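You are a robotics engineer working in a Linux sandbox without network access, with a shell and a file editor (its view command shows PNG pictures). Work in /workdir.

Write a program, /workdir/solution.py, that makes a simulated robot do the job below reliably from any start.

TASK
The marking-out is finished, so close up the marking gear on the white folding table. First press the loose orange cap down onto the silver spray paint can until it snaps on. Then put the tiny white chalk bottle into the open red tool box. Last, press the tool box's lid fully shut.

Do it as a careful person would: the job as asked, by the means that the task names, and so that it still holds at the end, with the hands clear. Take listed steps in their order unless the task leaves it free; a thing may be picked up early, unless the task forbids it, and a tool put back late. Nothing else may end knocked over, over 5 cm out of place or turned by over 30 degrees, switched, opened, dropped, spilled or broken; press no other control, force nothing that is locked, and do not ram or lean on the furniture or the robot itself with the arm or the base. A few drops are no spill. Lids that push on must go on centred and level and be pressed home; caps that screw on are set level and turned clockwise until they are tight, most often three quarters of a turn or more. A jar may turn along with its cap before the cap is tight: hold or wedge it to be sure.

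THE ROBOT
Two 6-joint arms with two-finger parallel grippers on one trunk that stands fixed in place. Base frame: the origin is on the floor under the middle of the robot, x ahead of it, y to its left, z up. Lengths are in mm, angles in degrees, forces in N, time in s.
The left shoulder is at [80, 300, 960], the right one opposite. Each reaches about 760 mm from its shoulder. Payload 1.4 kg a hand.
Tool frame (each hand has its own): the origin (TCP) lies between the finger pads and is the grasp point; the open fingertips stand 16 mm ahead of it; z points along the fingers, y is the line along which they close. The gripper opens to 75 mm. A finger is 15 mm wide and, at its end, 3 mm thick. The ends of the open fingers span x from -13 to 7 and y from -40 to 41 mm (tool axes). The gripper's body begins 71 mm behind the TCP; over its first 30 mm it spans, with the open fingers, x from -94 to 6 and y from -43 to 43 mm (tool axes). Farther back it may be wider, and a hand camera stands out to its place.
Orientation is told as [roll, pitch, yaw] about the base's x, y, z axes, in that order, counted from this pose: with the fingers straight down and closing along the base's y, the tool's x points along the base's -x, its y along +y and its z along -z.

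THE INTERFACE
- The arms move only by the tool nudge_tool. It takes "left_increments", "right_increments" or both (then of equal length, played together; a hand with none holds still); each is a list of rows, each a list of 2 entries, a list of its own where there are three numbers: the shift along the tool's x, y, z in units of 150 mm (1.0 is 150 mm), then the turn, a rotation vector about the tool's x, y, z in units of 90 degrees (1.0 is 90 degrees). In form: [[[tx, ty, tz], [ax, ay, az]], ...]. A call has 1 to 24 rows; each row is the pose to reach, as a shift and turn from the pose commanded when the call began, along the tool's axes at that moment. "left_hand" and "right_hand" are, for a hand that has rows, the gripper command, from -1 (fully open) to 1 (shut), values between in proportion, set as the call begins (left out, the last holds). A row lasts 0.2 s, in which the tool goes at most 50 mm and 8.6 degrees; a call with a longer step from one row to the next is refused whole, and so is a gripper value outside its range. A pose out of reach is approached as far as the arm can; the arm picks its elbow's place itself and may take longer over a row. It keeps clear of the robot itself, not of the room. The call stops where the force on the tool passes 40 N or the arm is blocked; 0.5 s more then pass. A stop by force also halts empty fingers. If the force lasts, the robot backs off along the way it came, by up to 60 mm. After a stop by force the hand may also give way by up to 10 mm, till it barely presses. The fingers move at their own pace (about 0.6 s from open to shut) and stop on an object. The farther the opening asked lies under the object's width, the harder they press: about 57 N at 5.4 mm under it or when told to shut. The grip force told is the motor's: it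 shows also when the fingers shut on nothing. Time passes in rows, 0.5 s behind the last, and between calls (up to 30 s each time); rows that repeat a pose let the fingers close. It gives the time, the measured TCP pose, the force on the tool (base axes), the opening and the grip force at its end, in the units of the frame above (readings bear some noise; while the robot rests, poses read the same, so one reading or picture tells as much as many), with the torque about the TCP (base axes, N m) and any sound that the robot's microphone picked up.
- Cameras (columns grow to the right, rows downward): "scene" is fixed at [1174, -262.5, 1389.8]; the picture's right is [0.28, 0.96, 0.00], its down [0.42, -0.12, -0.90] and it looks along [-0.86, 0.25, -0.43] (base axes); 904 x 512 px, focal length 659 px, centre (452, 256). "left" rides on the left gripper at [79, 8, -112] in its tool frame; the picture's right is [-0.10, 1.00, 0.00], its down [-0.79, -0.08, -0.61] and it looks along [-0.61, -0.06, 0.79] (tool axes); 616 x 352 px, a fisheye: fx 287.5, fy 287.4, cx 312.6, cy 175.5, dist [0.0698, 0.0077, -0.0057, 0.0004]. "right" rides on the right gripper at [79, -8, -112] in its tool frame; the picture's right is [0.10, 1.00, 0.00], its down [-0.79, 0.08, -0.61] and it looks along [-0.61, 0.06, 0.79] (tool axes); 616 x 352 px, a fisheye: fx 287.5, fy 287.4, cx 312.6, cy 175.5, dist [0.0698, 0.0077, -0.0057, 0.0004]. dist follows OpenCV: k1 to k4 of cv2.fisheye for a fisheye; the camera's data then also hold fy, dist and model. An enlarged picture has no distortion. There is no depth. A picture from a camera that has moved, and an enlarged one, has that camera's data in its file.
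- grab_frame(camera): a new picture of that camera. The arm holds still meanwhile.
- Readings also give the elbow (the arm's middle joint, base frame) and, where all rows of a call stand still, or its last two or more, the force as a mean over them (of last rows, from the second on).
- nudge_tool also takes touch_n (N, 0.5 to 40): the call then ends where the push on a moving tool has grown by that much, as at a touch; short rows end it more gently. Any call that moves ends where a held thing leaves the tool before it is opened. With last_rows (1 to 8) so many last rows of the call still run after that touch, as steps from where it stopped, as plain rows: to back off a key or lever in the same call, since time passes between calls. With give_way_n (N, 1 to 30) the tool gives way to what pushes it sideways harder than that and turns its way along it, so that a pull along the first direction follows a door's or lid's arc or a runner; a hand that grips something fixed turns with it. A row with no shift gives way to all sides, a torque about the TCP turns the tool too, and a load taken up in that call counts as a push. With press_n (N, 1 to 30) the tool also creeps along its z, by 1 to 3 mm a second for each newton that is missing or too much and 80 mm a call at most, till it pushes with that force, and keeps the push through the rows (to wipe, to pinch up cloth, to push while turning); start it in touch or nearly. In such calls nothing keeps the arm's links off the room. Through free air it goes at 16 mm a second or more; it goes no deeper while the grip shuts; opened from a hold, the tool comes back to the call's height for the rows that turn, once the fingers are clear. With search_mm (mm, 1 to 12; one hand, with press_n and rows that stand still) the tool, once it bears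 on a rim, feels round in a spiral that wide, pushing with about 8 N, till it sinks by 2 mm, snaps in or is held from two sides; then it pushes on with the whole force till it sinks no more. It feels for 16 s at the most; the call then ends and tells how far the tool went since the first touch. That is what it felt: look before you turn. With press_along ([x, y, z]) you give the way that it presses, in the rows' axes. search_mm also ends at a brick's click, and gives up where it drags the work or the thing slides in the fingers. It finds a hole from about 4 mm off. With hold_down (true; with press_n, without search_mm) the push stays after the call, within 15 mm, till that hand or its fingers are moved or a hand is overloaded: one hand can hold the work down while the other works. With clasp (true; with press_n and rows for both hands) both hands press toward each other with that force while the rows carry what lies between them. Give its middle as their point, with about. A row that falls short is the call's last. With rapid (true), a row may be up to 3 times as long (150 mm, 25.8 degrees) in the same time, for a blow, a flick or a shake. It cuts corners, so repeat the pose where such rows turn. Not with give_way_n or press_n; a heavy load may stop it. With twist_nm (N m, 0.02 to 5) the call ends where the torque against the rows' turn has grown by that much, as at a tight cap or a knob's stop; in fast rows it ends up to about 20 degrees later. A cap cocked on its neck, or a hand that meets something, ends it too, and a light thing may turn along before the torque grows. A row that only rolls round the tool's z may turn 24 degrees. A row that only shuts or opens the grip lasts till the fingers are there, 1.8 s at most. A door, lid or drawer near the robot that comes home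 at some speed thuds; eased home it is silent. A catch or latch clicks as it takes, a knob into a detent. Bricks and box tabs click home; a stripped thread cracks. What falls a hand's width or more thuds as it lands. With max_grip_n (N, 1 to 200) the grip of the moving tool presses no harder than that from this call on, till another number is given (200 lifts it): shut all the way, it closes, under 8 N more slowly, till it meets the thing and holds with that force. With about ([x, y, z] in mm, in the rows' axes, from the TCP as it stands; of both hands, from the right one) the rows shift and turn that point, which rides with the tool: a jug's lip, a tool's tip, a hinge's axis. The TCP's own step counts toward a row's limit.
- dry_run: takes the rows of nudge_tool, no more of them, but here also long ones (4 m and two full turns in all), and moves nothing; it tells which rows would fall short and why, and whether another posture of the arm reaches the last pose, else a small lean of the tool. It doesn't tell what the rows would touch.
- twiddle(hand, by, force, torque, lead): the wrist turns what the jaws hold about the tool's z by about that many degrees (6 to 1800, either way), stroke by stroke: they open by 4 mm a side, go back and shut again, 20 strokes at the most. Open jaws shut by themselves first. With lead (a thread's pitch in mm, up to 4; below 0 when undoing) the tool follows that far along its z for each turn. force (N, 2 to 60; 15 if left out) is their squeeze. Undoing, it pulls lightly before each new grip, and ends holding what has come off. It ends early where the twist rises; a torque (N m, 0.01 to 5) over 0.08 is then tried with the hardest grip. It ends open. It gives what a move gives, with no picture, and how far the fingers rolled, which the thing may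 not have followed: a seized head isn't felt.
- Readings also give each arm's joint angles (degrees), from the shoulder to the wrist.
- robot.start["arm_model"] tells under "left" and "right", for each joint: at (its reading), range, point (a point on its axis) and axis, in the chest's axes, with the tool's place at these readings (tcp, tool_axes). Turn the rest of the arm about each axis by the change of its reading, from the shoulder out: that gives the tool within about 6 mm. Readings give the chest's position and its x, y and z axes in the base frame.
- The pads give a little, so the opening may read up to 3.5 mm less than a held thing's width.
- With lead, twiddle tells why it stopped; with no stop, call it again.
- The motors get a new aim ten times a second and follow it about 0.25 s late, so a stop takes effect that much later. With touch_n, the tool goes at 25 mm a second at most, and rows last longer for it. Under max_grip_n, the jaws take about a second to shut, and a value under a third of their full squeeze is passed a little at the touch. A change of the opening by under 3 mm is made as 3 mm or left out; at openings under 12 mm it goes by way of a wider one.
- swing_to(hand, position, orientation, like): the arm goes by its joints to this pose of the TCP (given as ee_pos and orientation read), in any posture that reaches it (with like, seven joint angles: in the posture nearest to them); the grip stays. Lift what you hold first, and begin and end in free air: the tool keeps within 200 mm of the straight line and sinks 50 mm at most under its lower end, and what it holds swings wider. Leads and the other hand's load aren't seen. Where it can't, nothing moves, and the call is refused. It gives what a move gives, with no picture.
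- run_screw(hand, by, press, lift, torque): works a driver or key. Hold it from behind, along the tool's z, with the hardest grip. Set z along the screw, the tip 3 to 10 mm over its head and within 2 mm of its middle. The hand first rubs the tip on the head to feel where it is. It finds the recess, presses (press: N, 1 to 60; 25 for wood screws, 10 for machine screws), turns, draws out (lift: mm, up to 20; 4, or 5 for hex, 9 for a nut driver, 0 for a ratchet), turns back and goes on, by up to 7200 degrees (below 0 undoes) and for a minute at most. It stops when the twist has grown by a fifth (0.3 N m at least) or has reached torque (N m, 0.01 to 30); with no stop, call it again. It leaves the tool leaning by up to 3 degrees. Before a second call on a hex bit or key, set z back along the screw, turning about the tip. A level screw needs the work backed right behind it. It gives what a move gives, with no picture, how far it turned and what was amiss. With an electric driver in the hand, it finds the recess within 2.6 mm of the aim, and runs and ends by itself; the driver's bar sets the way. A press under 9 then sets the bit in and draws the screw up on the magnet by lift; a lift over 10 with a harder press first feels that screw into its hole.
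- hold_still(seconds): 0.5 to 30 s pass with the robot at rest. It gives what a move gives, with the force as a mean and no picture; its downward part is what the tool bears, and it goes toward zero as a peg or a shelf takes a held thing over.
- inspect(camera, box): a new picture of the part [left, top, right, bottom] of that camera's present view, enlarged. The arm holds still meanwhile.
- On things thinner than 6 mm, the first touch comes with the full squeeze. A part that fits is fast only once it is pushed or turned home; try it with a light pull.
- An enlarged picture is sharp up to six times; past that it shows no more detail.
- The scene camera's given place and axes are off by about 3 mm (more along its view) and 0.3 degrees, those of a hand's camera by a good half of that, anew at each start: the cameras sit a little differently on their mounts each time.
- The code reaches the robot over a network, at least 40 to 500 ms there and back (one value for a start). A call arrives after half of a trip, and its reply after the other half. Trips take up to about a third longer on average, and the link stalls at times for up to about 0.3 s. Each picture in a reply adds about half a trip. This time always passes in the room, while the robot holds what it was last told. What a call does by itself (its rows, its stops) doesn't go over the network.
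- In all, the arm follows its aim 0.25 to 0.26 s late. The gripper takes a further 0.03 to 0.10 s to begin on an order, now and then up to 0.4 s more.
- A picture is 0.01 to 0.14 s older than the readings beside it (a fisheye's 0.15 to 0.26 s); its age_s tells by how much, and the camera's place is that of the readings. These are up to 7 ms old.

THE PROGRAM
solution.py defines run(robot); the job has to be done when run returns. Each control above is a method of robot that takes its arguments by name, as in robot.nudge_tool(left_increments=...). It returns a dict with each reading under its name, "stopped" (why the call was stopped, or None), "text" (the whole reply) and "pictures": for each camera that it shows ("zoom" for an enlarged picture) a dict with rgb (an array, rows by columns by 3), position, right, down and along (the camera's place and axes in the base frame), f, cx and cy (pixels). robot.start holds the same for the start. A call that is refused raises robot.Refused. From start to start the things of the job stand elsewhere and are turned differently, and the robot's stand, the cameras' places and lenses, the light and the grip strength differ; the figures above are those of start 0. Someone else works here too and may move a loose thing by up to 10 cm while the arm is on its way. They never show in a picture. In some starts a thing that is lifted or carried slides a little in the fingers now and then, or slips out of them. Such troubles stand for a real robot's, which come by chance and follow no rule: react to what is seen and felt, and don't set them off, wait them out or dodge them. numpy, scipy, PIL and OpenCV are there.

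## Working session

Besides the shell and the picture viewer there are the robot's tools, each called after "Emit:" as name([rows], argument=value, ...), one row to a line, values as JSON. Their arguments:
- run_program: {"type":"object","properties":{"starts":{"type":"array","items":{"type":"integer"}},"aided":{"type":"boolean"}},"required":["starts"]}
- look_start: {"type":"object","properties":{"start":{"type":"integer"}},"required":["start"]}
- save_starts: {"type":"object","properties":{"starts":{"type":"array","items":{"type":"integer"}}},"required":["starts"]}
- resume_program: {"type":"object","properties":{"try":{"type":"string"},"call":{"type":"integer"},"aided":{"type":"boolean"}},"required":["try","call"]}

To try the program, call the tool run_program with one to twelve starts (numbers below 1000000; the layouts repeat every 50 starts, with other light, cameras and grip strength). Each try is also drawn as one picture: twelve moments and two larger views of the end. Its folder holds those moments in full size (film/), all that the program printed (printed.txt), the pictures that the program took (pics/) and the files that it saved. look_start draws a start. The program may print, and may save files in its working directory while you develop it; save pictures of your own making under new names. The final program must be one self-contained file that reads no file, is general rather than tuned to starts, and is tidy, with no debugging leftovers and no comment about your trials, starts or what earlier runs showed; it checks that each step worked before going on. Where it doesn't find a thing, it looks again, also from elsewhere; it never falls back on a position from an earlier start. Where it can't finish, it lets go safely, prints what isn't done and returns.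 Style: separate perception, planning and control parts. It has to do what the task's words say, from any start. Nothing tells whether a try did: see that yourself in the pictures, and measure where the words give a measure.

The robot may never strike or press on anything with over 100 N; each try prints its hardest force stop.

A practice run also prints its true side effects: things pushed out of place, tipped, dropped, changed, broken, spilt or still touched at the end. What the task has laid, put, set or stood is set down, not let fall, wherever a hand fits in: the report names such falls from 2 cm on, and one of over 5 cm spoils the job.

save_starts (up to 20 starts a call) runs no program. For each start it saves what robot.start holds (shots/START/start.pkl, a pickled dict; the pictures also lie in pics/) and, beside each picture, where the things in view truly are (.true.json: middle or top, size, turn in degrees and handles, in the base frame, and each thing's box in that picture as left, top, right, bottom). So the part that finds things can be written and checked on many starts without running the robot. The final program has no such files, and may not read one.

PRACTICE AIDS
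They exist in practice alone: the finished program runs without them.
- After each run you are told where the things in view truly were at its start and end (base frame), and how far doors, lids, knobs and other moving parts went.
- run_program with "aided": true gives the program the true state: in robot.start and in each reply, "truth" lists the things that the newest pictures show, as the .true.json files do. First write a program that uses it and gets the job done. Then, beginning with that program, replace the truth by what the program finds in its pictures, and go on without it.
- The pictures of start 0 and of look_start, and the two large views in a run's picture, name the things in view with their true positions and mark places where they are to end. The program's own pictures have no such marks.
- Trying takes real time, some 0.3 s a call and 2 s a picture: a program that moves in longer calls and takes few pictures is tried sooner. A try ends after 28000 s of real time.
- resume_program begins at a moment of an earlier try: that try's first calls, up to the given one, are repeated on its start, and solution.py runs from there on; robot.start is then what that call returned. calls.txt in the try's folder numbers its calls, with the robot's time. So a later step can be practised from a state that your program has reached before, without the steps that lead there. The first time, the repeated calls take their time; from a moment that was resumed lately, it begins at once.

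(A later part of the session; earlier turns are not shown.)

View /workdir/view/a.png

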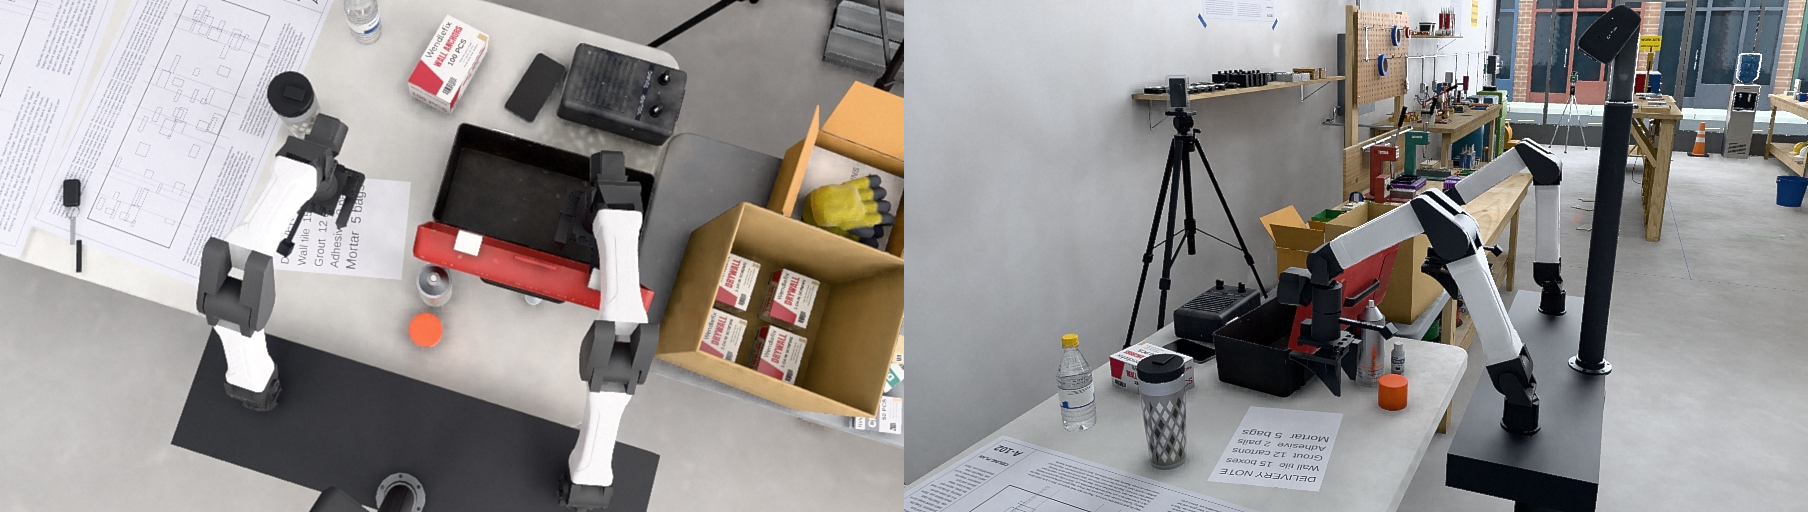

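```bash
cd /workdir && wc src/*.py && cat src/10_geometry.py src/20_shapes.py
```

```text
  152   660  5818 src/10_geometry.py
  226  1235  9995 src/20_shapes.py
  485  2862 24866 src/30_perception.py
  512  3538 28381 src/40_planning.py
  151   698  6906 src/50_control.py
  388  1617 16431 src/60_job.py
 1914 10610 92397 total
"""Cap the spray can, put the chalk bottle into the tool box and press its lid shut.

Parts: geometry, shapes, perception, planning, control, and the job that ties them together.
Lengths are in mm; poses are 4 x 4 matrices in the base frame unless a name says otherwise.
"""
import collections
import contextlib
import copy
import functools
import itertools

import cv2
import numpy as np
from scipy import linalg, ndimage
from scipy.spatial import ConvexHull
from scipy.spatial.transform import Rotation

# =============================================================================================
# Geometry
# =============================================================================================

UP = np.array([0.0, 0.0, 1.0])
FINGERS_DOWN = np.diag([-1.0, 1.0, -1.0])


def unit(vectors):
    return vectors / (np.linalg.norm(vectors, axis=-1, keepdims=True) + 1e-12)


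def rotation(degrees):
    """The matrix of a rotation vector given in degrees."""
    return Rotation.from_rotvec(np.radians(degrees)).as_matrix()


def rotation_vector(matrix):
    return np.degrees(Rotation.from_matrix(matrix).as_rotvec())


def frame(position=(0, 0, 0), axes=None):
    pose = np.eye(4)
    pose[:3, 3] = position
    if axes is not None:
        pose[:3, :3] = axes
    return pose


def inverse(pose):
    return np.linalg.inv(pose)


def carry(pose, points):
    return np.asarray(points, float) @ pose[:3, :3].T + pose[:3, 3]


def shifted(pose, shift):
    return frame(shift) @ pose


def turned_about(point, degrees):
    """The motion that turns about a point by a rotation vector."""
    return frame(point, rotation(degrees)) @ frame(-np.asarray(point, float))


def apart(one, other):
    """Distance and angle between two poses."""
    return (np.linalg.norm(one[:3, 3] - other[:3, 3]),
            np.linalg.norm(rotation_vector(one[:3, :3].T @ other[:3, :3])))


def between(one, other, share):
    turn = rotation_vector(one[:3, :3].T @ other[:3, :3])
    return frame(one[:3, 3] + share * (other[:3, 3] - one[:3, 3]), one[:3, :3] @ rotation(share * turn))


def aimed(position, heading, lean, roll=0.0):
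    """A tool pose whose fingers lean from straight down toward a heading."""
    axes = rotation([0, 0, heading]) @ rotation([0, -lean, 0]) @ FINGERS_DOWN @ rotation([0, 0, roll])
    return frame(position, axes)


def bearing(vector):
    return np.degrees(np.arctan2(vector[1], vector[0]))


def circle(radius, height, count=40):
    angles = np.arange(count) * 2 * np.pi / count
    return np.c_[radius * np.cos(angles), radius * np.sin(angles), np.full(count, float(height))]


class Solid:
    """A convex body, given by points whose hull it is."""

    def __init__(self, points):
        points = np.asarray(points, float)
        hull = ConvexHull(points)
        self.corners = points[hull.vertices]
        self.planes = np.unique(hull.equations.round(4), axis=0)
        ends, faces = [], []
        for face, (corners, neighbours) in enumerate(zip(hull.simplices, hull.neighbors)):
            for k, other in enumerate(neighbours):
                if other > face and hull.equations[face, :3] @ hull.equations[other, :3] < 1 - 1e-7:
                    ends.append(points[np.delete(corners, k)])
                    faces.append(hull.equations[[face, other]])
        self.ends, self.faces = np.array(ends), np.array(faces)

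    @classmethod
    def block(cls, *spans):
        return cls(list(itertools.product(*spans)))

    @classmethod
    def lathed(cls, *rings, count=40):
        return cls(np.vstack([circle(radius, height, count) for radius, height in rings]))

    def hides(self, eye, points, slack=0.0):
        """Which points lie behind the body, grown by slack, as seen from the eye."""
        height = self.planes[:, :3] @ eye + self.planes[:, 3] - slack
        slope = (points - eye) @ self.planes[:, :3].T
        share = -height / np.where(np.abs(slope) < 1e-9, 1e-9, slope)
        enters = np.where(slope < 0, share, 0.0).max(axis=1)
        leaves = np.where(slope >= 0, share, 1.0).min(axis=1)
        return enters < np.minimum(leaves, 1.0)

    def outline(self, eye, spacing):
        """Points of the silhouette, each with the outward normal that is square to the line of sight."""
        facing = self.faces[..., :3] @ eye + self.faces[..., 3] > 0
        rim = facing[:, 0] != facing[:, 1]
        ends, outward = self.ends[rim], self.faces[rim, :, :3].sum(axis=1)
        lengths = np.linalg.norm(ends[:, 1] - ends[:, 0], axis=1)
        counts = np.diff(np.round(np.r_[0, np.cumsum(lengths)] / spacing)).astype(int)
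        edge = np.repeat(np.arange(len(ends)), counts)
        share = (np.arange(len(edge)) - np.repeat(np.cumsum(counts) - counts, counts) + 0.5) / counts[edge]
        along = ends[edge, 1] - ends[edge, 0]
        points = ends[edge, 0] + share[:, None] * along
        normals = unit(np.cross(along, points - eye))
        return points, normals * np.sign((normals * outward[edge]).sum(axis=1, keepdims=True))


class Hoop:
    """A circle drawn on a lathed body: a rim or the border of a band, seen where its surface faces the eye."""

    def __init__(self, radius, height, facing=(1.0, 0.0), across=(0.0, 1.0)):
        self.radius, self.height, self.facing, self.across = radius, height, facing, across

    def outline(self, eye, spacing):
        points = circle(self.radius, self.height, max(12, int(2 * np.pi * self.radius / spacing)))
        radial = unit(points * [1, 1, 0])
        normals = unit(np.cross(np.cross(UP, radial), points - eye))
        normals *= np.sign((normals * (self.across[0] * radial + self.across[1] * UP)).sum(axis=1, keepdims=True))
        seen = (unit(self.facing[0] * radial + self.facing[1] * UP) * unit(eye - points)).sum(axis=1) > 0.15
        return points[seen], normals[seen]


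# =============================================================================================
# Shapes of the things and of the robot
# =============================================================================================

TABLE_Z = 740.0
CAP_RADIUS, CAP_HEIGHT = 33.0, 56.0
CAN_RADIUS, CAN_SHOULDER, CAN_HEIGHT = 33.0, 166.5, 205.0
BOTTLE_RADIUS, BOTTLE_HEIGHT = 17.0, 75.0
BOX_HALF_DEPTH, BOX_HALF_WIDTH, BOX_HEIGHT, BOX_FLOOR = 104.0, 200.0, 123.0, 5.0
HINGE = np.array([106.0, 0.0, 124.0])
LID_LENGTH, LID_DEPTH, LID_OPEN = 210.0, 57.0, 105.0
HANDLE = np.array([-106.0, 0.0, 71.0])
FULL_OPENING = 75.0

# A tint weighs red, green and blue so that the sum falls outward across an edge; ANY takes every edge.
ANY = np.zeros(3)
ORANGE = np.array([0.75, -0.15, -0.6])
RED = np.array([0.8, -0.5, -0.3])
BLUE = np.array([-0.9, -0.1, 0.5])
DARK = np.array([-0.33, -0.34, -0.33])


def looks_orange(red, green, blue):
    return (red > 1.5 * green) & (red > 2.3 * blue + 10) & (green - blue > 0.08 * red)


def looks_red(red, green, blue):
    return (red > 1.7 * np.maximum(green, blue) + 8) & (green - blue < 0.1 * red)


def looks_dark_or_red(red, green, blue):
    return (red + green + blue < 220) | looks_red(red, green, blue)


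def lattice(*spans):
    return np.array(list(itertools.product(*(np.linspace(*span) for span in spans))))


def rounded_plate(low, high, half_width, radius, height):
    """Points round a rectangle with rounded corners."""
    return np.vstack([circle(radius, height, 16) + [x, y, 0] for x in (low + radius, high - radius)
                      for y in (radius - half_width, half_width - radius)])


def tray(low, high, half_width, base, rim, wall=5.0):
    """The bottom and four walls of an open box."""
    along, across, upward = (low, high), (-half_width, half_width), (base, rim)
    return [Solid.block(along, across, (base, base + wall * np.sign(rim - base))),
            Solid.block((low, low + wall), across, upward), Solid.block((high - wall, high), across, upward),
            Solid.block(along, (-half_width, wall - half_width), upward),
            Solid.block(along, (half_width - wall, half_width), upward)]


class Thing:
    """A lathed thing. Its state is its foot's place and its tilt (a rotation vector about x and y).

    Marks are the edges that a camera sees of it, as (link, Solid or Hoop, tint), and patches its colours,
    as (link, inner points, colour test). Hulls are what the arm must avoid.
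    """

    name, marks, patches, hulls = "", [], [], []
    radius = height = 0.0

    def __init__(self, x, y):
        self.state = np.array([x, y, TABLE_Z, 0.0, 0.0])

    def links(self, state=None):
        state = self.state if state is None else state
        return [frame(state[:3], rotation([state[3], state[4], 0]))]

    @property
    def expected(self):
        return self.state.copy()

    @property
    def pose(self):
        return self.links()[0]

    @property
    def foot(self):
        return self.pose[:3, 3]

    @property
    def axis(self):
        return self.pose[:3, 2]

    @property
    def middle(self):
        return self.foot + self.axis * self.height / 2

    @property
    def on_its_side(self):
        return abs(self.axis[2]) < 0.7

    @property
    def freedom(self):
        """How far a fit may move each part of the state of a thing that rests on the table."""
        return np.array([15.0, 15.0, 0, 10 * self.on_its_side, 10 * self.on_its_side])

    def put(self, pose):
        swing = np.cross(UP, pose[:3, 2])
        tilt = unit(swing + [1e-9, 0, 0]) * np.degrees(np.arctan2(np.linalg.norm(swing), pose[2, 2]))
        self.state = np.r_[pose[:3, 3], tilt[:2]]
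        return self

    @classmethod
    def lying(cls):
        """The thing on its side, in each of several directions."""
        return [cls(0, 0).put(frame([0, 0, TABLE_Z + cls.radius], rotation([0, 0, heading]) @ rotation([0, 90, 0])))
                for heading in range(0, 360, 20)]

    def skin(self, pose):
        """Balls (x, y, z, radius) round the inside of the thing's skin, with the thing at a pose."""
        radius = 8.0
        rings = [circle(self.radius - radius, z, 12) for z in np.linspace(radius, self.height - radius, 4)]
        return np.c_[carry(pose, np.vstack(rings)), np.full(48, radius)]

    def room(self, pose, others):
        """The least distance from the thing at a pose to the other things."""
        balls = self.skin(pose)
        return min((((carry(inverse(place), balls[:, :3]) @ solid.planes[:, :3].T + solid.planes[:, 3]).max(axis=1)
                     - balls[:, 3]).min() for other in others for place, solid in other.obstacles()), default=np.inf)

    def screens(self):
        links = self.links()
        return [(links[link], shape) for link, shape, _ in self.marks if isinstance(shape, Solid)]

    def obstacles(self):
        links = self.links()
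        return [(links[link], solid) for link, solid in self.hulls]


class Cap(Thing):
    name, radius, height = "cap", CAP_RADIUS, CAP_HEIGHT
    marks = [(0, Solid.lathed((radius, 0), (radius, height - 1), (radius - 1, height), count=60), ORANGE)]
    patches = [(0, np.vstack([circle(radius - 8, 8, 6), circle(radius - 8, height - 8, 6)]), looks_orange)]
    hulls = [(0, Solid.lathed((radius + 0.5, 0), (radius + 0.5, height), count=16))]


class Can(Thing):
    name, radius, height = "can", CAN_RADIUS, CAN_HEIGHT
    marks = [(0, Solid.lathed((radius, 0), (radius, CAN_SHOULDER), count=60), ANY),
             (0, Solid.lathed((27.5, CAN_SHOULDER), (11.5, 190.5)), ANY),
             (0, Solid.lathed((6, 190.5), (6, height), count=20), ANY),
             (0, Hoop(radius, CAN_SHOULDER), ANY),
             (0, Hoop(27.5, CAN_SHOULDER, facing=(0.8, 0.6), across=(1, 0)), ANY),
             (0, Hoop(11.5, 190.5, facing=(0.8, 0.6), across=(1, 0)), ANY),
             (0, Hoop(radius, 53.0), ORANGE),
             (0, Hoop(radius, 50.0, across=(0, -1)), ORANGE)]
    hulls = [(0, Solid.lathed((radius + 0.5, 0), (radius + 0.5, CAN_SHOULDER), (7, height), count=16))]


class CappedCan(Can):
    height = CAN_SHOULDER + CAP_HEIGHT - 2
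    marks = [Can.marks[0], *Can.marks[-2:],
             (0, Solid.lathed((CAP_RADIUS, CAN_SHOULDER), (CAP_RADIUS, height - 1), (CAP_RADIUS - 1, height), count=60),
              ORANGE)]
    patches = [(link, points + CAN_SHOULDER * UP, test) for link, points, test in Cap.patches]
    hulls = [(0, Solid.lathed((CAN_RADIUS + 0.5, 0), (CAN_RADIUS + 0.5, height), count=16))]


class Bottle(Thing):
    name, radius, height = "bottle", BOTTLE_RADIUS, BOTTLE_HEIGHT
    marks = [(0, Solid.lathed((15, 0), (radius, 2.5), (radius, 49), (15.5, 54), (11, 58.5), count=30), ANY),
             (0, Solid.lathed((11, 59), (11, 74), (10, height), count=24), ANY),
             (0, Hoop(radius, 39.5), BLUE),
             (0, Hoop(radius, 27.0, across=(0, -1)), BLUE)]
    hulls = [(0, Solid.lathed((radius, 0), (radius, 52), (11, height), count=12))]


class ToolBox(Thing):
    """Its state is x, y, the heading from its front toward its hinge, and the lid's angle."""

    name, height = "tool box", BOX_HEIGHT + LID_LENGTH
    freedom = np.array([20.0, 20.0, 8.0, 0])
    marks = [(0, Solid(np.vstack([rounded_plate(inset - BOX_HALF_DEPTH, BOX_HALF_DEPTH - inset,
                                                BOX_HALF_WIDTH - inset, 12, z)
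                                  for inset, z in ((4, 0), (1, 5), (1, BOX_HEIGHT))])), DARK),
             (1, Solid(np.vstack([rounded_plate(inset - LID_LENGTH, -2 - inset, BOX_HALF_WIDTH - inset, 12, z)
                                  for inset, z in ((0, 0), (1, LID_DEPTH - 10), (4, LID_DEPTH - 3),
                                                   (11, LID_DEPTH))])), RED)]
    patches = [(0, lattice((-85, 85, 2), (-180, 180, 5), (20, 100, 2)), looks_dark_or_red),
               (1, lattice((-190, -25, 4), (-180, 180, 7), (10, 45, 2)), looks_red)]
    hulls = ([(0, solid) for solid in tray(-BOX_HALF_DEPTH, BOX_HALF_DEPTH, BOX_HALF_WIDTH, 0, BOX_HEIGHT)]
             + [(0, Solid.block((-BOX_HALF_DEPTH - 7, -BOX_HALF_DEPTH), (-160, 160), (0, BOX_HEIGHT)))]
             + [(1, solid) for solid in tray(-LID_LENGTH, -2, BOX_HALF_WIDTH, LID_DEPTH, 0)]
             + [(1, Solid.block((-LID_LENGTH - 10, -LID_LENGTH), (-135, 135), (-8, 35))),
                (1, Solid([(HANDLE[0] + x, side * y, z) for x in (-11, 11) for side in (-1, 1)
                           for y, z in ((85, LID_DEPTH), (65, HANDLE[2] + 6))]))])

    def __init__(self, x, y, heading=0.0, angle=LID_OPEN):
        self.state = np.array([x, y, heading, angle], float)

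    @property
    def angle(self):
        return self.state[3]

    @angle.setter
    def angle(self, angle):
        self.state[3] = angle

    def contains(self, thing):
        x, y, z = carry(inverse(self.pose), thing.middle)
        return abs(x) < BOX_HALF_DEPTH and abs(y) < BOX_HALF_WIDTH and z < BOX_HEIGHT

    def links(self, state=None):
        x, y, heading, angle = self.state if state is None else state
        body = frame([x, y, TABLE_Z], rotation([0, 0, heading]))
        return [body, body @ frame(HINGE, rotation([0, angle, 0]))]


def finger_corners(opening):
    """Both fingers as convex pieces in the tool frame: the blade and the shelf that carries it."""
    blade = np.array([(6, 0, 16), (-8, 0, 16), (6, 3, 16), (-8, 3, 16),
                      (7, 0, -55), (7, 24, -55), (-62, 0, -48), (-62, 22, -55)], float)
    shelf = np.array([(x, y, z) for x, z in ((7, -55), (7, -72), (-94, -57), (-94, -72), (-55, -45))
                      for y in (0, 24)], float)
    return [(piece + [0, opening / 2, 0]) * [1, side, 1] for side in (-1, 1) for piece in (blade, shelf)]


def gripper_solids(opening):
    return [Solid(piece) for piece in finger_corners(opening)] + [
        Solid.block((-94, 7), (-43, 43), (-100, -60)), Solid.block((-75, -13), (-31, 31), (-275, -100)),
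        Solid.block((-143, -75), (-32, 32), (-203, -134))]
```

```bash
cd /workdir && cat src/40_planning.py
```

```text
# =============================================================================================
# Planning
# =============================================================================================

TRAVEL_GAP = 22.0
LIFT = 25.0
CAP_HOVER = 54.0
CLUTTER_HEIGHT = 280.0
LINE_OF_SIGHT = unit(np.array([-79.0, 0, 112]))  # from a hand's camera to its fingertips, in the tool frame
JOINT_STIFFNESS = np.array([80.0, 80, 80, 10, 10, 10])  # N m per radian
TABLE = Solid.block((100, 1500), (-1500, 1500), (TABLE_Z - 300, TABLE_Z))
TRUNK = [Solid.block((-60, 168), (-460, 460), (772, 867)), Solid.block((-75, -20), (-28, 28), (849, 1700)),
         *(Solid(np.vstack([circle(52, 849, 12), circle(52, 1005, 12)]) + [80, y, 0]) for y in (-300, 300))]

# How to take a thing: where along its axis, how far short of that axis, the opening and the force.
Grip = collections.namedtuple("Grip", "height shallow opening force")
# How to work the lid: poses while it is gripped, then, opened to release, poses that lower it and leave.
LidPlan = collections.namedtuple("LidPlan", "opening force gripped release loose")


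class Arm:
    """Kinematics of one arm, for many postures at once."""

    def __init__(self, model, chest):
        self.moving = [i for i, axis in enumerate(model["axis"]) if np.any(axis)]
        self.home = np.array(model["at"])[self.moving]
        self.points = carry(chest, np.array(model["point"])[self.moving])
        self.axes = unit(np.array(model["axis"])[self.moving] @ chest[:3, :3].T)
        self.tool = chest @ frame(model["tcp"], Rotation.from_matrix(np.array(model["tool_axes"]).T).as_matrix())
        self.limits = np.array(model["range"])[self.moving] + [7, -7]
        self.limits[2, 0] = 24  # the elbow stays short of its stretched-out singularity
        self.limits[4] += [10, -10]

    def calibrated(self, errors):
        """The arm as it truly is, given the errors in its six joints' readings and in its place."""
        arm = copy.copy(self)
        arm.home, arm.points, arm.tool = self.home - errors[:6], self.points + errors[6:], shifted(self.tool, errors[6:])
        return arm

    def modes(self, posture):
        """How the tool shifts (mm) and turns (degrees) with each of those errors."""
        rates = self.rates(self.motions(posture), self.poses(posture)[:, :3, 3])[0] * np.repeat([np.pi / 180, 1], 3)
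        return np.c_[rates.T, np.eye(6, 3)]

    def motions(self, postures):
        """How each link has moved from the home posture: an array of postures by links by 4 x 4."""
        postures = np.atleast_2d(postures)
        motion, motions = np.eye(4), []
        for joint, (point, axis) in enumerate(zip(self.points, self.axes)):
            step = np.tile(np.eye(4), (len(postures), 1, 1))
            step[:, :3, :3] = rotation(np.outer(postures[:, joint] - self.home[joint], axis))
            step[:, :3, 3] = point - step[:, :3, :3] @ point
            motion = motion @ step
            motions.append(motion)
        return np.stack(motions, axis=1)

    def poses(self, postures):
        return self.motions(postures)[:, -1] @ self.tool

    def rates(self, motions, places):
        """For each posture and joint, the shift of a place on the hand and its turn, per radian."""
        axes = np.einsum("njab,jb->nja", motions[..., :3, :3], self.axes)
        points = np.einsum("njab,jb->nja", motions[..., :3, :3], self.points) + motions[..., :3, 3]
        return np.concatenate([np.cross(axes, places[:, None] - points), axes], axis=2)

    def give(self, postures, places, force):
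        """The degrees by which the soft joints yield while the hand pushes with a force at a place."""
        levers = self.rates(self.motions(postures), np.atleast_2d(places))[..., :3] / 1000
        return np.degrees(levers @ force / JOINT_STIFFNESS)

    def solve(self, poses, seed=None):
        """Postures for tool poses, and which of the poses they reach."""
        poses = np.reshape(poses, (-1, 4, 4))
        postures = np.zeros((len(poses), 6)) + ([0, 10, 100, 40, 90, 0] if seed is None else seed)
        if seed is None:
            turn = bearing((poses[:, :3, 3] - self.points[0]).T) - bearing(self.points[3] - self.points[0])
            postures[:, 0] = self.home[0] + turn * self.axes[0, 2]
        for _ in range(25):
            motions = self.motions(postures)
            now = motions[:, -1] @ self.tool
            miss = np.c_[poses[:, :3, 3] - now[:, :3, 3],
                         3 * rotation_vector(poses[:, :3, :3] @ now[:, :3, :3].transpose(0, 2, 1))]
            if np.abs(miss).max() < 0.05:
                break
            rates = self.rates(motions, now[:, :3, 3]) * np.repeat([np.pi / 180, 3], 3)
            step = np.linalg.solve(rates @ rates.transpose(0, 2, 1) + 0.02 * np.eye(6), rates @ miss[..., None])[..., 0]
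            step *= np.minimum(1, 25 / (np.abs(step).max(axis=1, keepdims=True) + 1e-9))
            postures = np.clip(postures + step, *self.limits.T)
        return postures, np.abs(miss).max(axis=1) < 0.5

    def slack(self, postures):
        """Degrees left before the nearest joint limit; those of a stretched elbow give little way and count less."""
        return np.minimum((postures - self.limits[:, 0]) * [1, 1, 0.4, 1, 1, 1], self.limits[:, 1] - postures).min(axis=-1)

    def limbs(self):
        """Balls (x, y, z, radius) that fill the links before the hand, at the home posture, by link."""
        shoulder, elbow, wrist = self.points[1:4]
        knee = elbow + 58 * unit(np.cross(wrist - elbow, self.axes[2])) + 14 * unit(wrist - elbow)
        return {1: np.c_[np.linspace(shoulder, elbow, 7)[4:], np.full(3, 44.0)],
                2: np.c_[np.linspace(knee, wrist, 10), [46, 40, 37, 35, 35, 35, 35, 36, 40, 44]]}


def hand_balls(opening):
    """Balls (x, y, z, radius) that fill the hand, in the tool frame."""
    balls = []
    for side in (-1, 1):
        for z, rear, radius in ((13, -6, 2.5), (6, -11, 3), (-2, -18, 4), (-11, -27, 5.5), (-22, -36, 7),
                                (-35, -48, 9), (-49, -62, 11), (-61, -84, 12)):
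            balls += [(x, side * (opening / 2 + radius), z, radius)
                      for x in np.linspace(rear, 7 - radius, 2 + int(-rear / (radius + 5)))]
    balls += [(x, y, -80, 20) for x in (-76, -44, -12) for y in (-27, 0, 27)]
    balls += [(-44, 0, z, 32) for z in (-115, -140, -165, -190, -212)]
    balls += [(-84, 0, -104, 15), (-95, 0, -168, 36), (-116, 0, -168, 36), (-110, 0, -185, 25)]
    balls += [(x, 0, -113, 9) for x in (-5, 10, 25, 40, 55)] + [(82, y, -115, 18) for y in (-8, 8)]
    return np.array(balls, float)


def clutter(box):
    """Places beside and behind the box that the cameras have not checked: the arms keep out of them."""
    x, y = box.state[:2]
    height = (TABLE_Z, TABLE_Z + CLUTTER_HEIGHT)
    return [Solid.block((x - 280, 1500), (-1500, y - BOX_HALF_WIDTH - 85), height),
            Solid.block((x - 50, 1500), (y + BOX_HALF_WIDTH + 170, 1500), height),
            Solid.block((x + BOX_HALF_DEPTH + 30, 1500), (-1500, 1500), (TABLE_Z, TABLE_Z + BOX_HEIGHT))]


def unsurveyed(box):
    """Where the can may stand as long as it has not been found."""
    return Solid.block((165, box.state[0] - BOX_HALF_DEPTH - 10), (-400, 450), (TABLE_Z, TABLE_Z + CAN_HEIGHT))


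def arm_balls(hand, posture):
    """The larger balls of an arm at a posture, in the base frame."""
    space = Space(hand.arm, hand_balls(hand.opening), [])
    return np.c_[space.centres(posture)[0], space.radii][space.radii >= 9]


class Space:
    """The room that one arm, with its load, has among placed solids and the other arm's balls."""

    def __init__(self, arm, hand, solids, balls=None):
        self.arm, self.others = arm, balls
        self.parts = {**arm.limbs(), 5: np.c_[carry(arm.tool, hand[:, :3]), hand[:, 3]]}
        self.radii = np.concatenate([part[:, 3] for part in self.parts.values()])
        self.planes = [(solid.planes @ inverse(pose)).astype(np.float32) for pose, solid in solids]
        self.random = np.random.default_rng(0)

    def centres(self, postures):
        motions = self.arm.motions(postures)
        return np.concatenate([part[:, :3] @ motions[:, link, :3, :3].transpose(0, 2, 1) + motions[:, link, None, :3, 3]
                               for link, part in self.parts.items()], axis=1)

    def gaps(self, postures):
        """For each posture the least distance to anything."""
        centres = self.centres(postures)
        return np.concatenate([self.least_gaps(centres[first:first + 40]) for first in range(0, len(centres), 40)])

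    def least_gaps(self, centres):
        flat = np.ascontiguousarray(centres.reshape(-1, 3).T, np.float32)
        nearest = np.full(flat.shape[1], 200.0, np.float32)
        for planes in self.planes:
            nearest = np.minimum(nearest, (planes[:, :3] @ flat + planes[:, 3:]).max(axis=0))
        if self.others is not None:
            places = self.others[:, :3].astype(np.float32)
            squares = (places ** 2).sum(axis=1)[:, None] - 2 * places @ flat + (flat ** 2).sum(axis=0)
            nearest = np.minimum(nearest, (np.sqrt(np.abs(squares)) - self.others[:, 3:] - 15).min(axis=0))
        return (nearest.reshape(len(centres), -1) - self.radii).min(axis=1)

    def line(self, one, other, spacing=8.0):
        """Postures from one to the other, so close together that no ball moves farther than the spacing."""
        centres = self.centres(np.linspace(one, other, 4))
        length = np.linalg.norm(np.diff(centres, axis=0), axis=2).max(axis=1).sum()
        return np.linspace(one, other, 2 + int(length / spacing))

    def route(self, start, goal, gap=TRAVEL_GAP, rounds=2500):
        """Corner postures of a free way, or None. Near a tight start or goal less room is asked for."""
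        ends = self.centres([start, goal])
        end_gaps = self.gaps([start, goal]) - 1.5

        def free_part(one, other):
            postures = self.line(one, other)
            away = np.linalg.norm(self.centres(postures)[:, None, ::4] - ends[:, ::4], axis=3).mean(axis=2)
            blocked = self.gaps(postures) < np.minimum((end_gaps + 0.15 * away).min(axis=1), gap)
            return postures[:blocked.argmax()] if blocked.any() else postures

        def joins(one, other):
            part = free_part(one, other)
            return len(part) > 0 and np.allclose(part[-1], other)

        def grow(tree, target):
            way = min(tree, key=lambda w: np.linalg.norm((w[-1] - target) * [2, 2, 1.5, 1, 0.7, 0.5]))
            part = free_part(way[-1], target)
            if len(part) < 3:
                return None
            tree.append(way + [part[-1]])
            return tree[-1]

        if joins(start, goal):
            return [start, goal]
        trees = [[start]], [[goal]]
        for attempt in range(rounds):
            near, far = trees[attempt % 2], trees[1 - attempt % 2]
            pose = self.arm.poses(near[self.random.integers(len(near))][-1])[0]
            size = self.random.choice([0.3, 1.0])
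            pose = frame(pose[:3, 3] + size * self.random.normal([-10, 0, 70], 70),
                         rotation(size * self.random.normal(0, 15, 3)) @ pose[:3, :3])
            out = grow(near, self.arm.solve(pose, start + (goal - start) * (attempt % 2))[0][0])
            back = out and grow(far, out[-1])
            if back and np.allclose(back[-1], out[-1]):
                way = out + back[-2::-1]
                return self.straightened(way[::-1] if attempt % 2 else way, joins)
        return None

    @staticmethod
    def straightened(way, joins):
        """Drop the corners that are not needed and pull the others in."""
        for share in (1, 0.5, 1, 0.3):
            i = 1
            while i < len(way) - 1:
                inner = way[i] + share * ((way[i - 1] + way[i + 1]) / 2 - way[i])
                if joins(way[i - 1], inner) and joins(inner, way[i + 1]):
                    way[i:i + 1] = [] if share == 1 else [inner]
                    i -= share == 1
                i += 1
        return way


def backed(pose, distance):
    return pose @ frame([0, 0, -distance])


def raised(pose, height):
    return shifted(pose, height * UP)


class Planner:
    """Chooses poses and ways for one hand. Plans assume that the other arm is parked; ways take it as it is."""

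    def __init__(self, scene, hand, other):
        self.scene, self.hand, self.other = scene, hand, other
        self.side = np.sign(hand.arm.points[0, 1])

    def parking(self, side=None):
        side = side or self.side
        return aimed([260, side * 325, 1065], -side * 15, 32)

    def space(self, things=None, opening=None, present=False, wary=True):
        """The room among the things. The present room has the other arm as it is and the hand's load."""
        scene, other = self.scene, self.other
        fixed = [TABLE, *TRUNK]
        if wary:
            fixed += clutter(scene.box) + ([unsurveyed(scene.box)] if scene.can in scene.lost else [])
        solids = [(np.eye(4), solid) for solid in fixed]
        solids += [part for thing in (self.others() if things is None else things) for part in thing.obstacles()]
        posture = other.posture if present else other.arm.solve(self.parking(-self.side))[0]
        balls = hand_balls(self.hand.opening if opening is None else opening)
        if present and self.hand.grasp is not None:
            balls = np.vstack([balls, scene.held.skin(self.hand.grasp)])
        return Space(self.hand.arm, balls, solids, arm_balls(other, posture))

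    def others(self, *things):
        """The obstacles besides the given things. A lost box still counts where it was."""
        return [thing for thing in dict.fromkeys([self.scene.box, *self.scene.standing()]) if thing not in things]

    def rated(self, spaces, tracks, least_gap=3.0):
        """The merit of each track of poses, each pose in its own space; -inf where it cannot be gone.

        Room and slack in the joints count for it, and nearness to a pose that has given trouble against it.
        """
        tracks = np.asarray(tracks)
        gaps, slacks = np.full((2, len(tracks)), 40.0)
        alive, postures = np.arange(len(tracks)), None
        for index, space in enumerate(spaces):
            if len(alive):
                postures, reached = space.arm.solve(tracks[alive, index], postures)
                gaps[alive] = np.minimum(gaps[alive], space.gaps(postures))
                slacks[alive] = np.minimum(slacks[alive], space.arm.slack(postures))
                going = reached & (gaps[alive] >= least_gap)
                alive, postures = alive[going], postures[going]
        merits = np.full(len(tracks), -np.inf)
        merits[alive] = 25 * -np.expm1(-gaps[alive] / 10) + 14 * -np.expm1(-slacks[alive] / 6)
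        for pose in self.hand.shunned:
            unlike = (((tracks - pose)[..., :3, :] / [0.5, 0.5, 0.5, 60]) ** 2).sum(axis=(2, 3))
            merits -= 12 * np.exp(-unlike.min(axis=1))
        return merits

    def way(self, goal):
        """Tool poses along a free way to the goal, or None."""
        space, start = self.space(present=True), self.hand.posture
        postures, reached = space.arm.solve(goal)
        for gap in (TRAVEL_GAP, TRAVEL_GAP / 2) if reached[0] else ():
            corners = space.route(start, postures[0], gap)
            if corners:
                return space.arm.poses(np.vstack([space.line(a, b, 20)[1:] for a, b in zip(corners, corners[1:])]))
        return None

    def rise(self):
        """A pose above all that stands on the table, reached in a straight line; None if the box is in the way."""
        start = self.hand.pose
        space = self.space(present=True, wary=False)
        height = max(TABLE_Z + CAN_HEIGHT + 65 - start[2, 3], 0)
        across = np.cross(start[:3, 3] - self.hand.arm.points[0], UP)
        ends = [raised(frame(start[:3, 3], rotation(lean * unit(across)) @ start[:3, :3]), height)
                for lean in range(0, 50, 10)]
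        tracks = [[between(start, end, share) for share in np.linspace(0.2, 1, 5)] for end in ends]
        merits = self.rated([space] * 5, tracks, min(space.gaps(self.hand.posture)[0] - 2, 15)) - 2 * np.arange(len(ends))
        return ends[merits.argmax()] if np.isfinite(merits.max()) else None

    def lookout(self, points, weights):
        """The pose from which the hand's camera sees most of the weighted points, and how well it sees each."""
        places = lattice((200, 480, 5), (self.side * 140, self.side * 320, 3), (1010, 1110, 3))
        poses = np.array([aimed(place, -self.side * turn, lean)
                          for place in places for turn in (0, 25, 50) for lean in (5, 20, 35)])
        space = self.space(present=True)
        postures, reached = space.arm.solve(poses)
        poses = poses[reached & (space.gaps(postures) > 35)]
        screens = [part for thing in self.scene.standing() for part in thing.obstacles()]
        camera, tool = self.hand.first_view, self.hand.first_pose
        sights = []
        for pose in poses:
            eye = carry(pose @ inverse(tool), camera.assumed[:3, 3])
            clear = sample(camera.clear, camera.pixels(carry(tool @ inverse(pose), points))[None], cv2.BORDER_CONSTANT)
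            nearness = np.minimum(1, 380 / np.linalg.norm(points - eye, axis=1))
            sights.append(clear[0] * nearness * ~behind(eye, points, screens, 0))
        if not sights:
            return None, 0 * weights
        best = np.argmax(np.array(sights) @ weights)
        return poses[best], sights[best]

    def grasps(self, pose, grip, lean):
        """Tool poses all round the axis of a thing at a pose, leaning against that axis; none come from below."""
        first = bearing(pose[:3, 2]) if abs(pose[2, 2]) < 0.9 else 0.0
        poses = np.array([pose @ aimed([0, 0, grip.height], first + spin, lean) for spin in range(0, 360, 15)])
        return backed(poses[(poses[:, 2, 2] < 0.1) & (np.abs(poses[:, 2, 1]) < 0.2)], grip.shallow)

    def softness(self, poses):
        """What poses lose where a joint would yield too far under a push downward."""
        postures = self.hand.arm.solve(poses)[0]
        return np.maximum(np.abs(self.hand.arm.give(postures, poses[:, :3, 3], -15 * UP)).max(axis=1) - 12, 0)

    def awkwardness(self, poses):
        """What poses lose for an unsuitable lean, for pointing across the arm, and for a steep view of the work."""
        outward = unit((poses[:, :3, 3] - self.hand.arm.points[0]) * [1, 1, 0])
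        lean = np.degrees(np.arccos(np.clip(-poses[:, 2, 2], -1, 1)))
        sight = np.degrees(np.arccos(np.clip(-poses[:, 2, :3] @ LINE_OF_SIGHT, -1, 1)))
        return (0.12 * np.abs(lean - 25) + 4 * np.abs((poses[:, :3, 1] * outward).sum(axis=1))
                + 0.25 * np.maximum(50 - sight, 0))

    def pick(self, thing, grip, lean):
        """The merit and pose of the best grasp with this lean."""
        poses = self.grasps(thing.pose, grip, lean)
        if not len(poses):
            return -np.inf, None
        tracks = np.stack([poses, backed(poses, 35), backed(poses, 70), raised(poses, LIFT)], axis=1)
        merits = self.rated([self.space(self.others(thing), grip.opening)] * 4, tracks) - self.awkwardness(poses)
        return merits.max(), poses[merits.argmax()]

    def place(self, thing, grip, lean, goals, hover, grasp=None):
        """The merit, tool pose and goal of the best way to lower a thing onto one of the goals and let go.

        With a measured grasp the poses are those that bring the thing, as it is held, to the goal.
        """
        options = [(pose, goal) for goal in goals for pose in self.grasps(goal, grip, lean)]
        if not options:
            return -np.inf, None, None
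        poses = np.array([pose if grasp is None else holding(pose, grasp, goal) for pose, goal in options])
        tracks = np.stack([poses, raised(poses, hover / 2), raised(poses, hover), backed(poses, 60)], axis=1)
        merits = self.rated([self.space(self.others(thing), grip.opening)] * 4, tracks) - self.awkwardness(poses)
        if hover == CAP_HOVER:
            merits -= self.softness(poses)
        return merits.max(), poses[merits.argmax()], options[merits.argmax()][1]

    def transfer(self, thing, grip, goals, hover):
        """The merit, lean and grasp pose of the best way to take a thing to one of the goals."""
        picks = [(*self.pick(thing, grip, lean), lean) for lean in range(-170, 181, 10)]
        best = -np.inf, None, None
        for merit, pose, lean in sorted(picks, key=lambda pick: -pick[0]):
            if merit > best[0]:
                merit = min(merit, self.place(thing, grip, lean, goals, hover)[0])
                best = (merit, lean, pose) if merit > best[0] else best
        return best

    def box_at(self, angle):
        return ToolBox(*self.scene.box.state[:3], angle)

    def lid_spaces(self, angles, opening):
        """Spaces for a hand that works the lid: without the lid, and at the last angle without the box."""
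        box = self.box_at(0)
        box.hulls = [(link, solid) for link, solid in box.hulls if link == 0]
        others = self.others(self.scene.box)
        with_body, without = self.space([*others, box], opening), self.space(others, opening)
        return [with_body if angle > 20 else without for angle in angles]

    def pinch_lid(self):
        """Pinch a side wall of the lid, draw it past its balance, and lower it as it leans on the inner finger.

        At first the hand turns ahead of the lid, so that the pinch helps and the box is not dragged along.
        """
        heading = self.scene.box.state[2]
        held, leaning = (LID_OPEN, 93, 81, 69, 58), (50, 38, 26, 15, 6)
        lids = {angle: self.box_at(angle).links()[1] for angle in held + leaning}
        options = list(itertools.product((-1, 1), (-6, 0, 6), (60, 68, 76, 84), (90, 98), (-20, 0, 20), (55, 65, 75)))
        tracks = []
        for side, turn, first, middle, last_turn, last in options:
            wall = side * (BOX_HALF_WIDTH - 3)
            track = [aimed(carry(lids[angle], [50 - LID_LENGTH, wall, 0]), heading + turn,
                           np.interp(angle, (58, 81, LID_OPEN), (90, middle, first))) for angle in held]
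            for angle in leaning:
                share = np.interp(angle, (leaning[-1], leaning[0]), (1, 0))
                from_tip = np.interp(angle, (6, 40, 58), (13, 31, 38))
                lip = carry(lids[angle], [-LID_LENGTH, wall, 0])
                track.append(aimed(lip, heading + turn + share * (last_turn - turn), 87 + share * (last - 87))
                             @ frame([8 + 0.84 * from_tip, 0, from_tip - 16]))
            tracks.append([backed(track[0], 60), *track, shifted(track[-1], rotation([0, 0, heading]) @ [-38, 0, 0])])
        merits = self.rated(self.lid_spaces([LID_OPEN, *held, *leaning, 0], 40), tracks, 6.0)
        merits -= [abs(turn) + 0.4 * max(30 + first - middle, 0) + 0.1 * abs(last_turn) + 0.2 * (75 - last)
                   for _, turn, first, middle, last_turn, last in options]
        track = tracks[merits.argmax()]
        return merits.max(), LidPlan(40, 2.5, track[1:2 + len(held)], 25, track[2 + len(held):])

    def take_handle(self):
        """Take the lid by its handle and lead it down."""
        heading = self.scene.box.state[2] + 180
        angles = (LID_OPEN, 92, 79, 66, 53, 40, 27, 15, 4)
        lids = [self.box_at(angle).links()[1] for angle in angles]
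        options = list(itertools.product((-40, 0, 40), (-90, 90), (-20, 0, 20), (70, 80, 90, 100), (15, 25, 35, 45)))
        tracks = []
        for along, roll, slant, first, last in options:
            leans = np.interp(angles, (0, 50, LID_OPEN), (last, max(50, last + 10), first))
            track = [backed(aimed(carry(lid, HANDLE + [0, along, 0]), heading, lean, roll)
                            @ frame(axes=rotation([0, slant, 0])), 8) for lid, lean in zip(lids, leans)]
            tracks.append([backed(track[0], 50), *track, backed(track[-1], 40)])
        merits = self.rated(self.lid_spaces([LID_OPEN, *angles, 0], 45), tracks, 6.0)
        merits -= [0.15 * abs(slant) + 0.2 * (LID_OPEN - first + last) for _, _, slant, first, last in options]
        track = tracks[merits.argmax()]
        return merits.max(), LidPlan(45, 8.0, track[1:-1], 45, track[-1:])

    def press(self, points, under):
        """The merit and pose for bearing with shut fingertips on one of the points, the first ones preferred."""
        outward = bearing(np.mean(points, axis=0) - self.hand.arm.points[0])
        options = list(itertools.product(range(len(points)), (-40, 0, 40), (15, 25, 35, 45, 55)))
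        poses = np.array([aimed(points[i], outward + turn, lean) @ frame([-6, 0, -16]) for i, turn, lean in options])
        spaces = [self.space(self.others(*under), 0), self.space(opening=0)]
        merits = self.rated(spaces, np.stack([poses, raised(poses, 35)], axis=1), 8.0)
        merits -= self.awkwardness(poses) + self.softness(poses) + [0.5 * i for i, _, _ in options]
        return merits.max(), poses[merits.argmax()]


def grip_for(thing):
    if isinstance(thing, Bottle):
        return Grip(36, 9, 55, 15) if thing.on_its_side else Grip(42, 0, 55, 15)
    return Grip(38, 0, FULL_OPENING, 40) if isinstance(thing, Cap) else Grip(135, 0, FULL_OPENING, 40)


def seat(can):
    """The pose of the cap when it is home on the can."""
    return raised(can.pose, CAN_SHOULDER)


def box_spots(box, thing):
    """Poses on the box's floor, well clear of the walls, for a thing in its present attitude."""
    middles = carry(box.pose, lattice((-50, 50, 3), (-130, 130, 5), (BOX_FLOOR, BOX_FLOOR, 1)))
    poses = [one.pose for one in thing.lying()[::2]] if thing.on_its_side else [type(thing)(0, 0).pose]
    return [shifted(pose, middle - TABLE_Z * UP - pose[:3, 2] * [1, 1, 0] * thing.height / 2)
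            for middle in middles for pose in poses]


def capping_room(scene, can):
    """The room that the cap has on its way down onto the can."""
    return min(scene.cap.room(raised(seat(can), height), [scene.box]) for height in (0, CAP_HOVER))


def can_spots(scene):
    """Poses for the can a short way off that leave more room for capping, the roomiest first."""
    cans = [Can(*(scene.can.foot + shift)[:2]) for shift in circle(38, 0, 16)]
    others = [thing for thing in scene.standing() if thing is not scene.can]
    cans = [can for can in cans if can.room(can.pose, others) > 10]
    return [can.pose for can in sorted(cans, key=lambda can: -capping_room(scene, can))[:3]]


def cap_spots(scene, near, lying):
    """Free poses for the cap near a place on the table: upright, or on its side."""
    poses = [one.pose for one in Cap.lying()] if lying else [Cap(0, 0).pose]
    others = [thing for thing in scene.standing() if thing is not scene.cap]
    places = sorted(np.vstack([[0, 0, 0], circle(45, 0, 8)]) + near * [1, 1, 0],
                    key=lambda place: -min(scene.cap.room(Cap(*place[:2]).pose, others), 60))
    return [shifted(pose, place - pose[:3, 2] * [1, 1, 0] * CAP_HEIGHT / 2) for place in places[:2] for pose in poses]


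def search_points(scene):
    """Places where a small thing may be, each weighted by how much it matters to see it."""
    low, high = scene.zone()
    points = lattice((low[0], high[0], 11), (low[1], high[1], 14), (TABLE_Z + 35, TABLE_Z + 35, 1))
    before_box = points[:, 0] < scene.box.state[0] - BOX_HALF_DEPTH
    return points, np.where(before_box, 1.0, 0.25) * np.exp(-0.5 * ((points[:, 1] - scene.box.state[1] - 60) / 220) ** 2)


def lid_spots(box):
    """Places on the shut lid to press on, far from the hinge first."""
    lid = ToolBox(*box.state[:3], 0).links()[1]
    return carry(lid, [(x, y, LID_DEPTH) for x in (-180, -140) for y in (-60, 60, -130, 130) if x < -150 or abs(y) > 99]
                 + [(-100, y, LID_DEPTH) for y in (-140, 140)])


def holding(pose, grasp, goal):
    """The tool pose nearest to the given one that has a thing, held with this grasp, on the goal's foot and axis."""
    axis, wanted = (pose @ grasp)[:3, 2], goal[:3, 2]
    swing = np.cross(axis, wanted)
    axes = rotation(unit(swing) * np.degrees(np.arctan2(np.linalg.norm(swing), axis @ wanted))) @ pose[:3, :3]
    return frame(goal[:3, 3] - axes @ grasp[:3, 3], axes)
```

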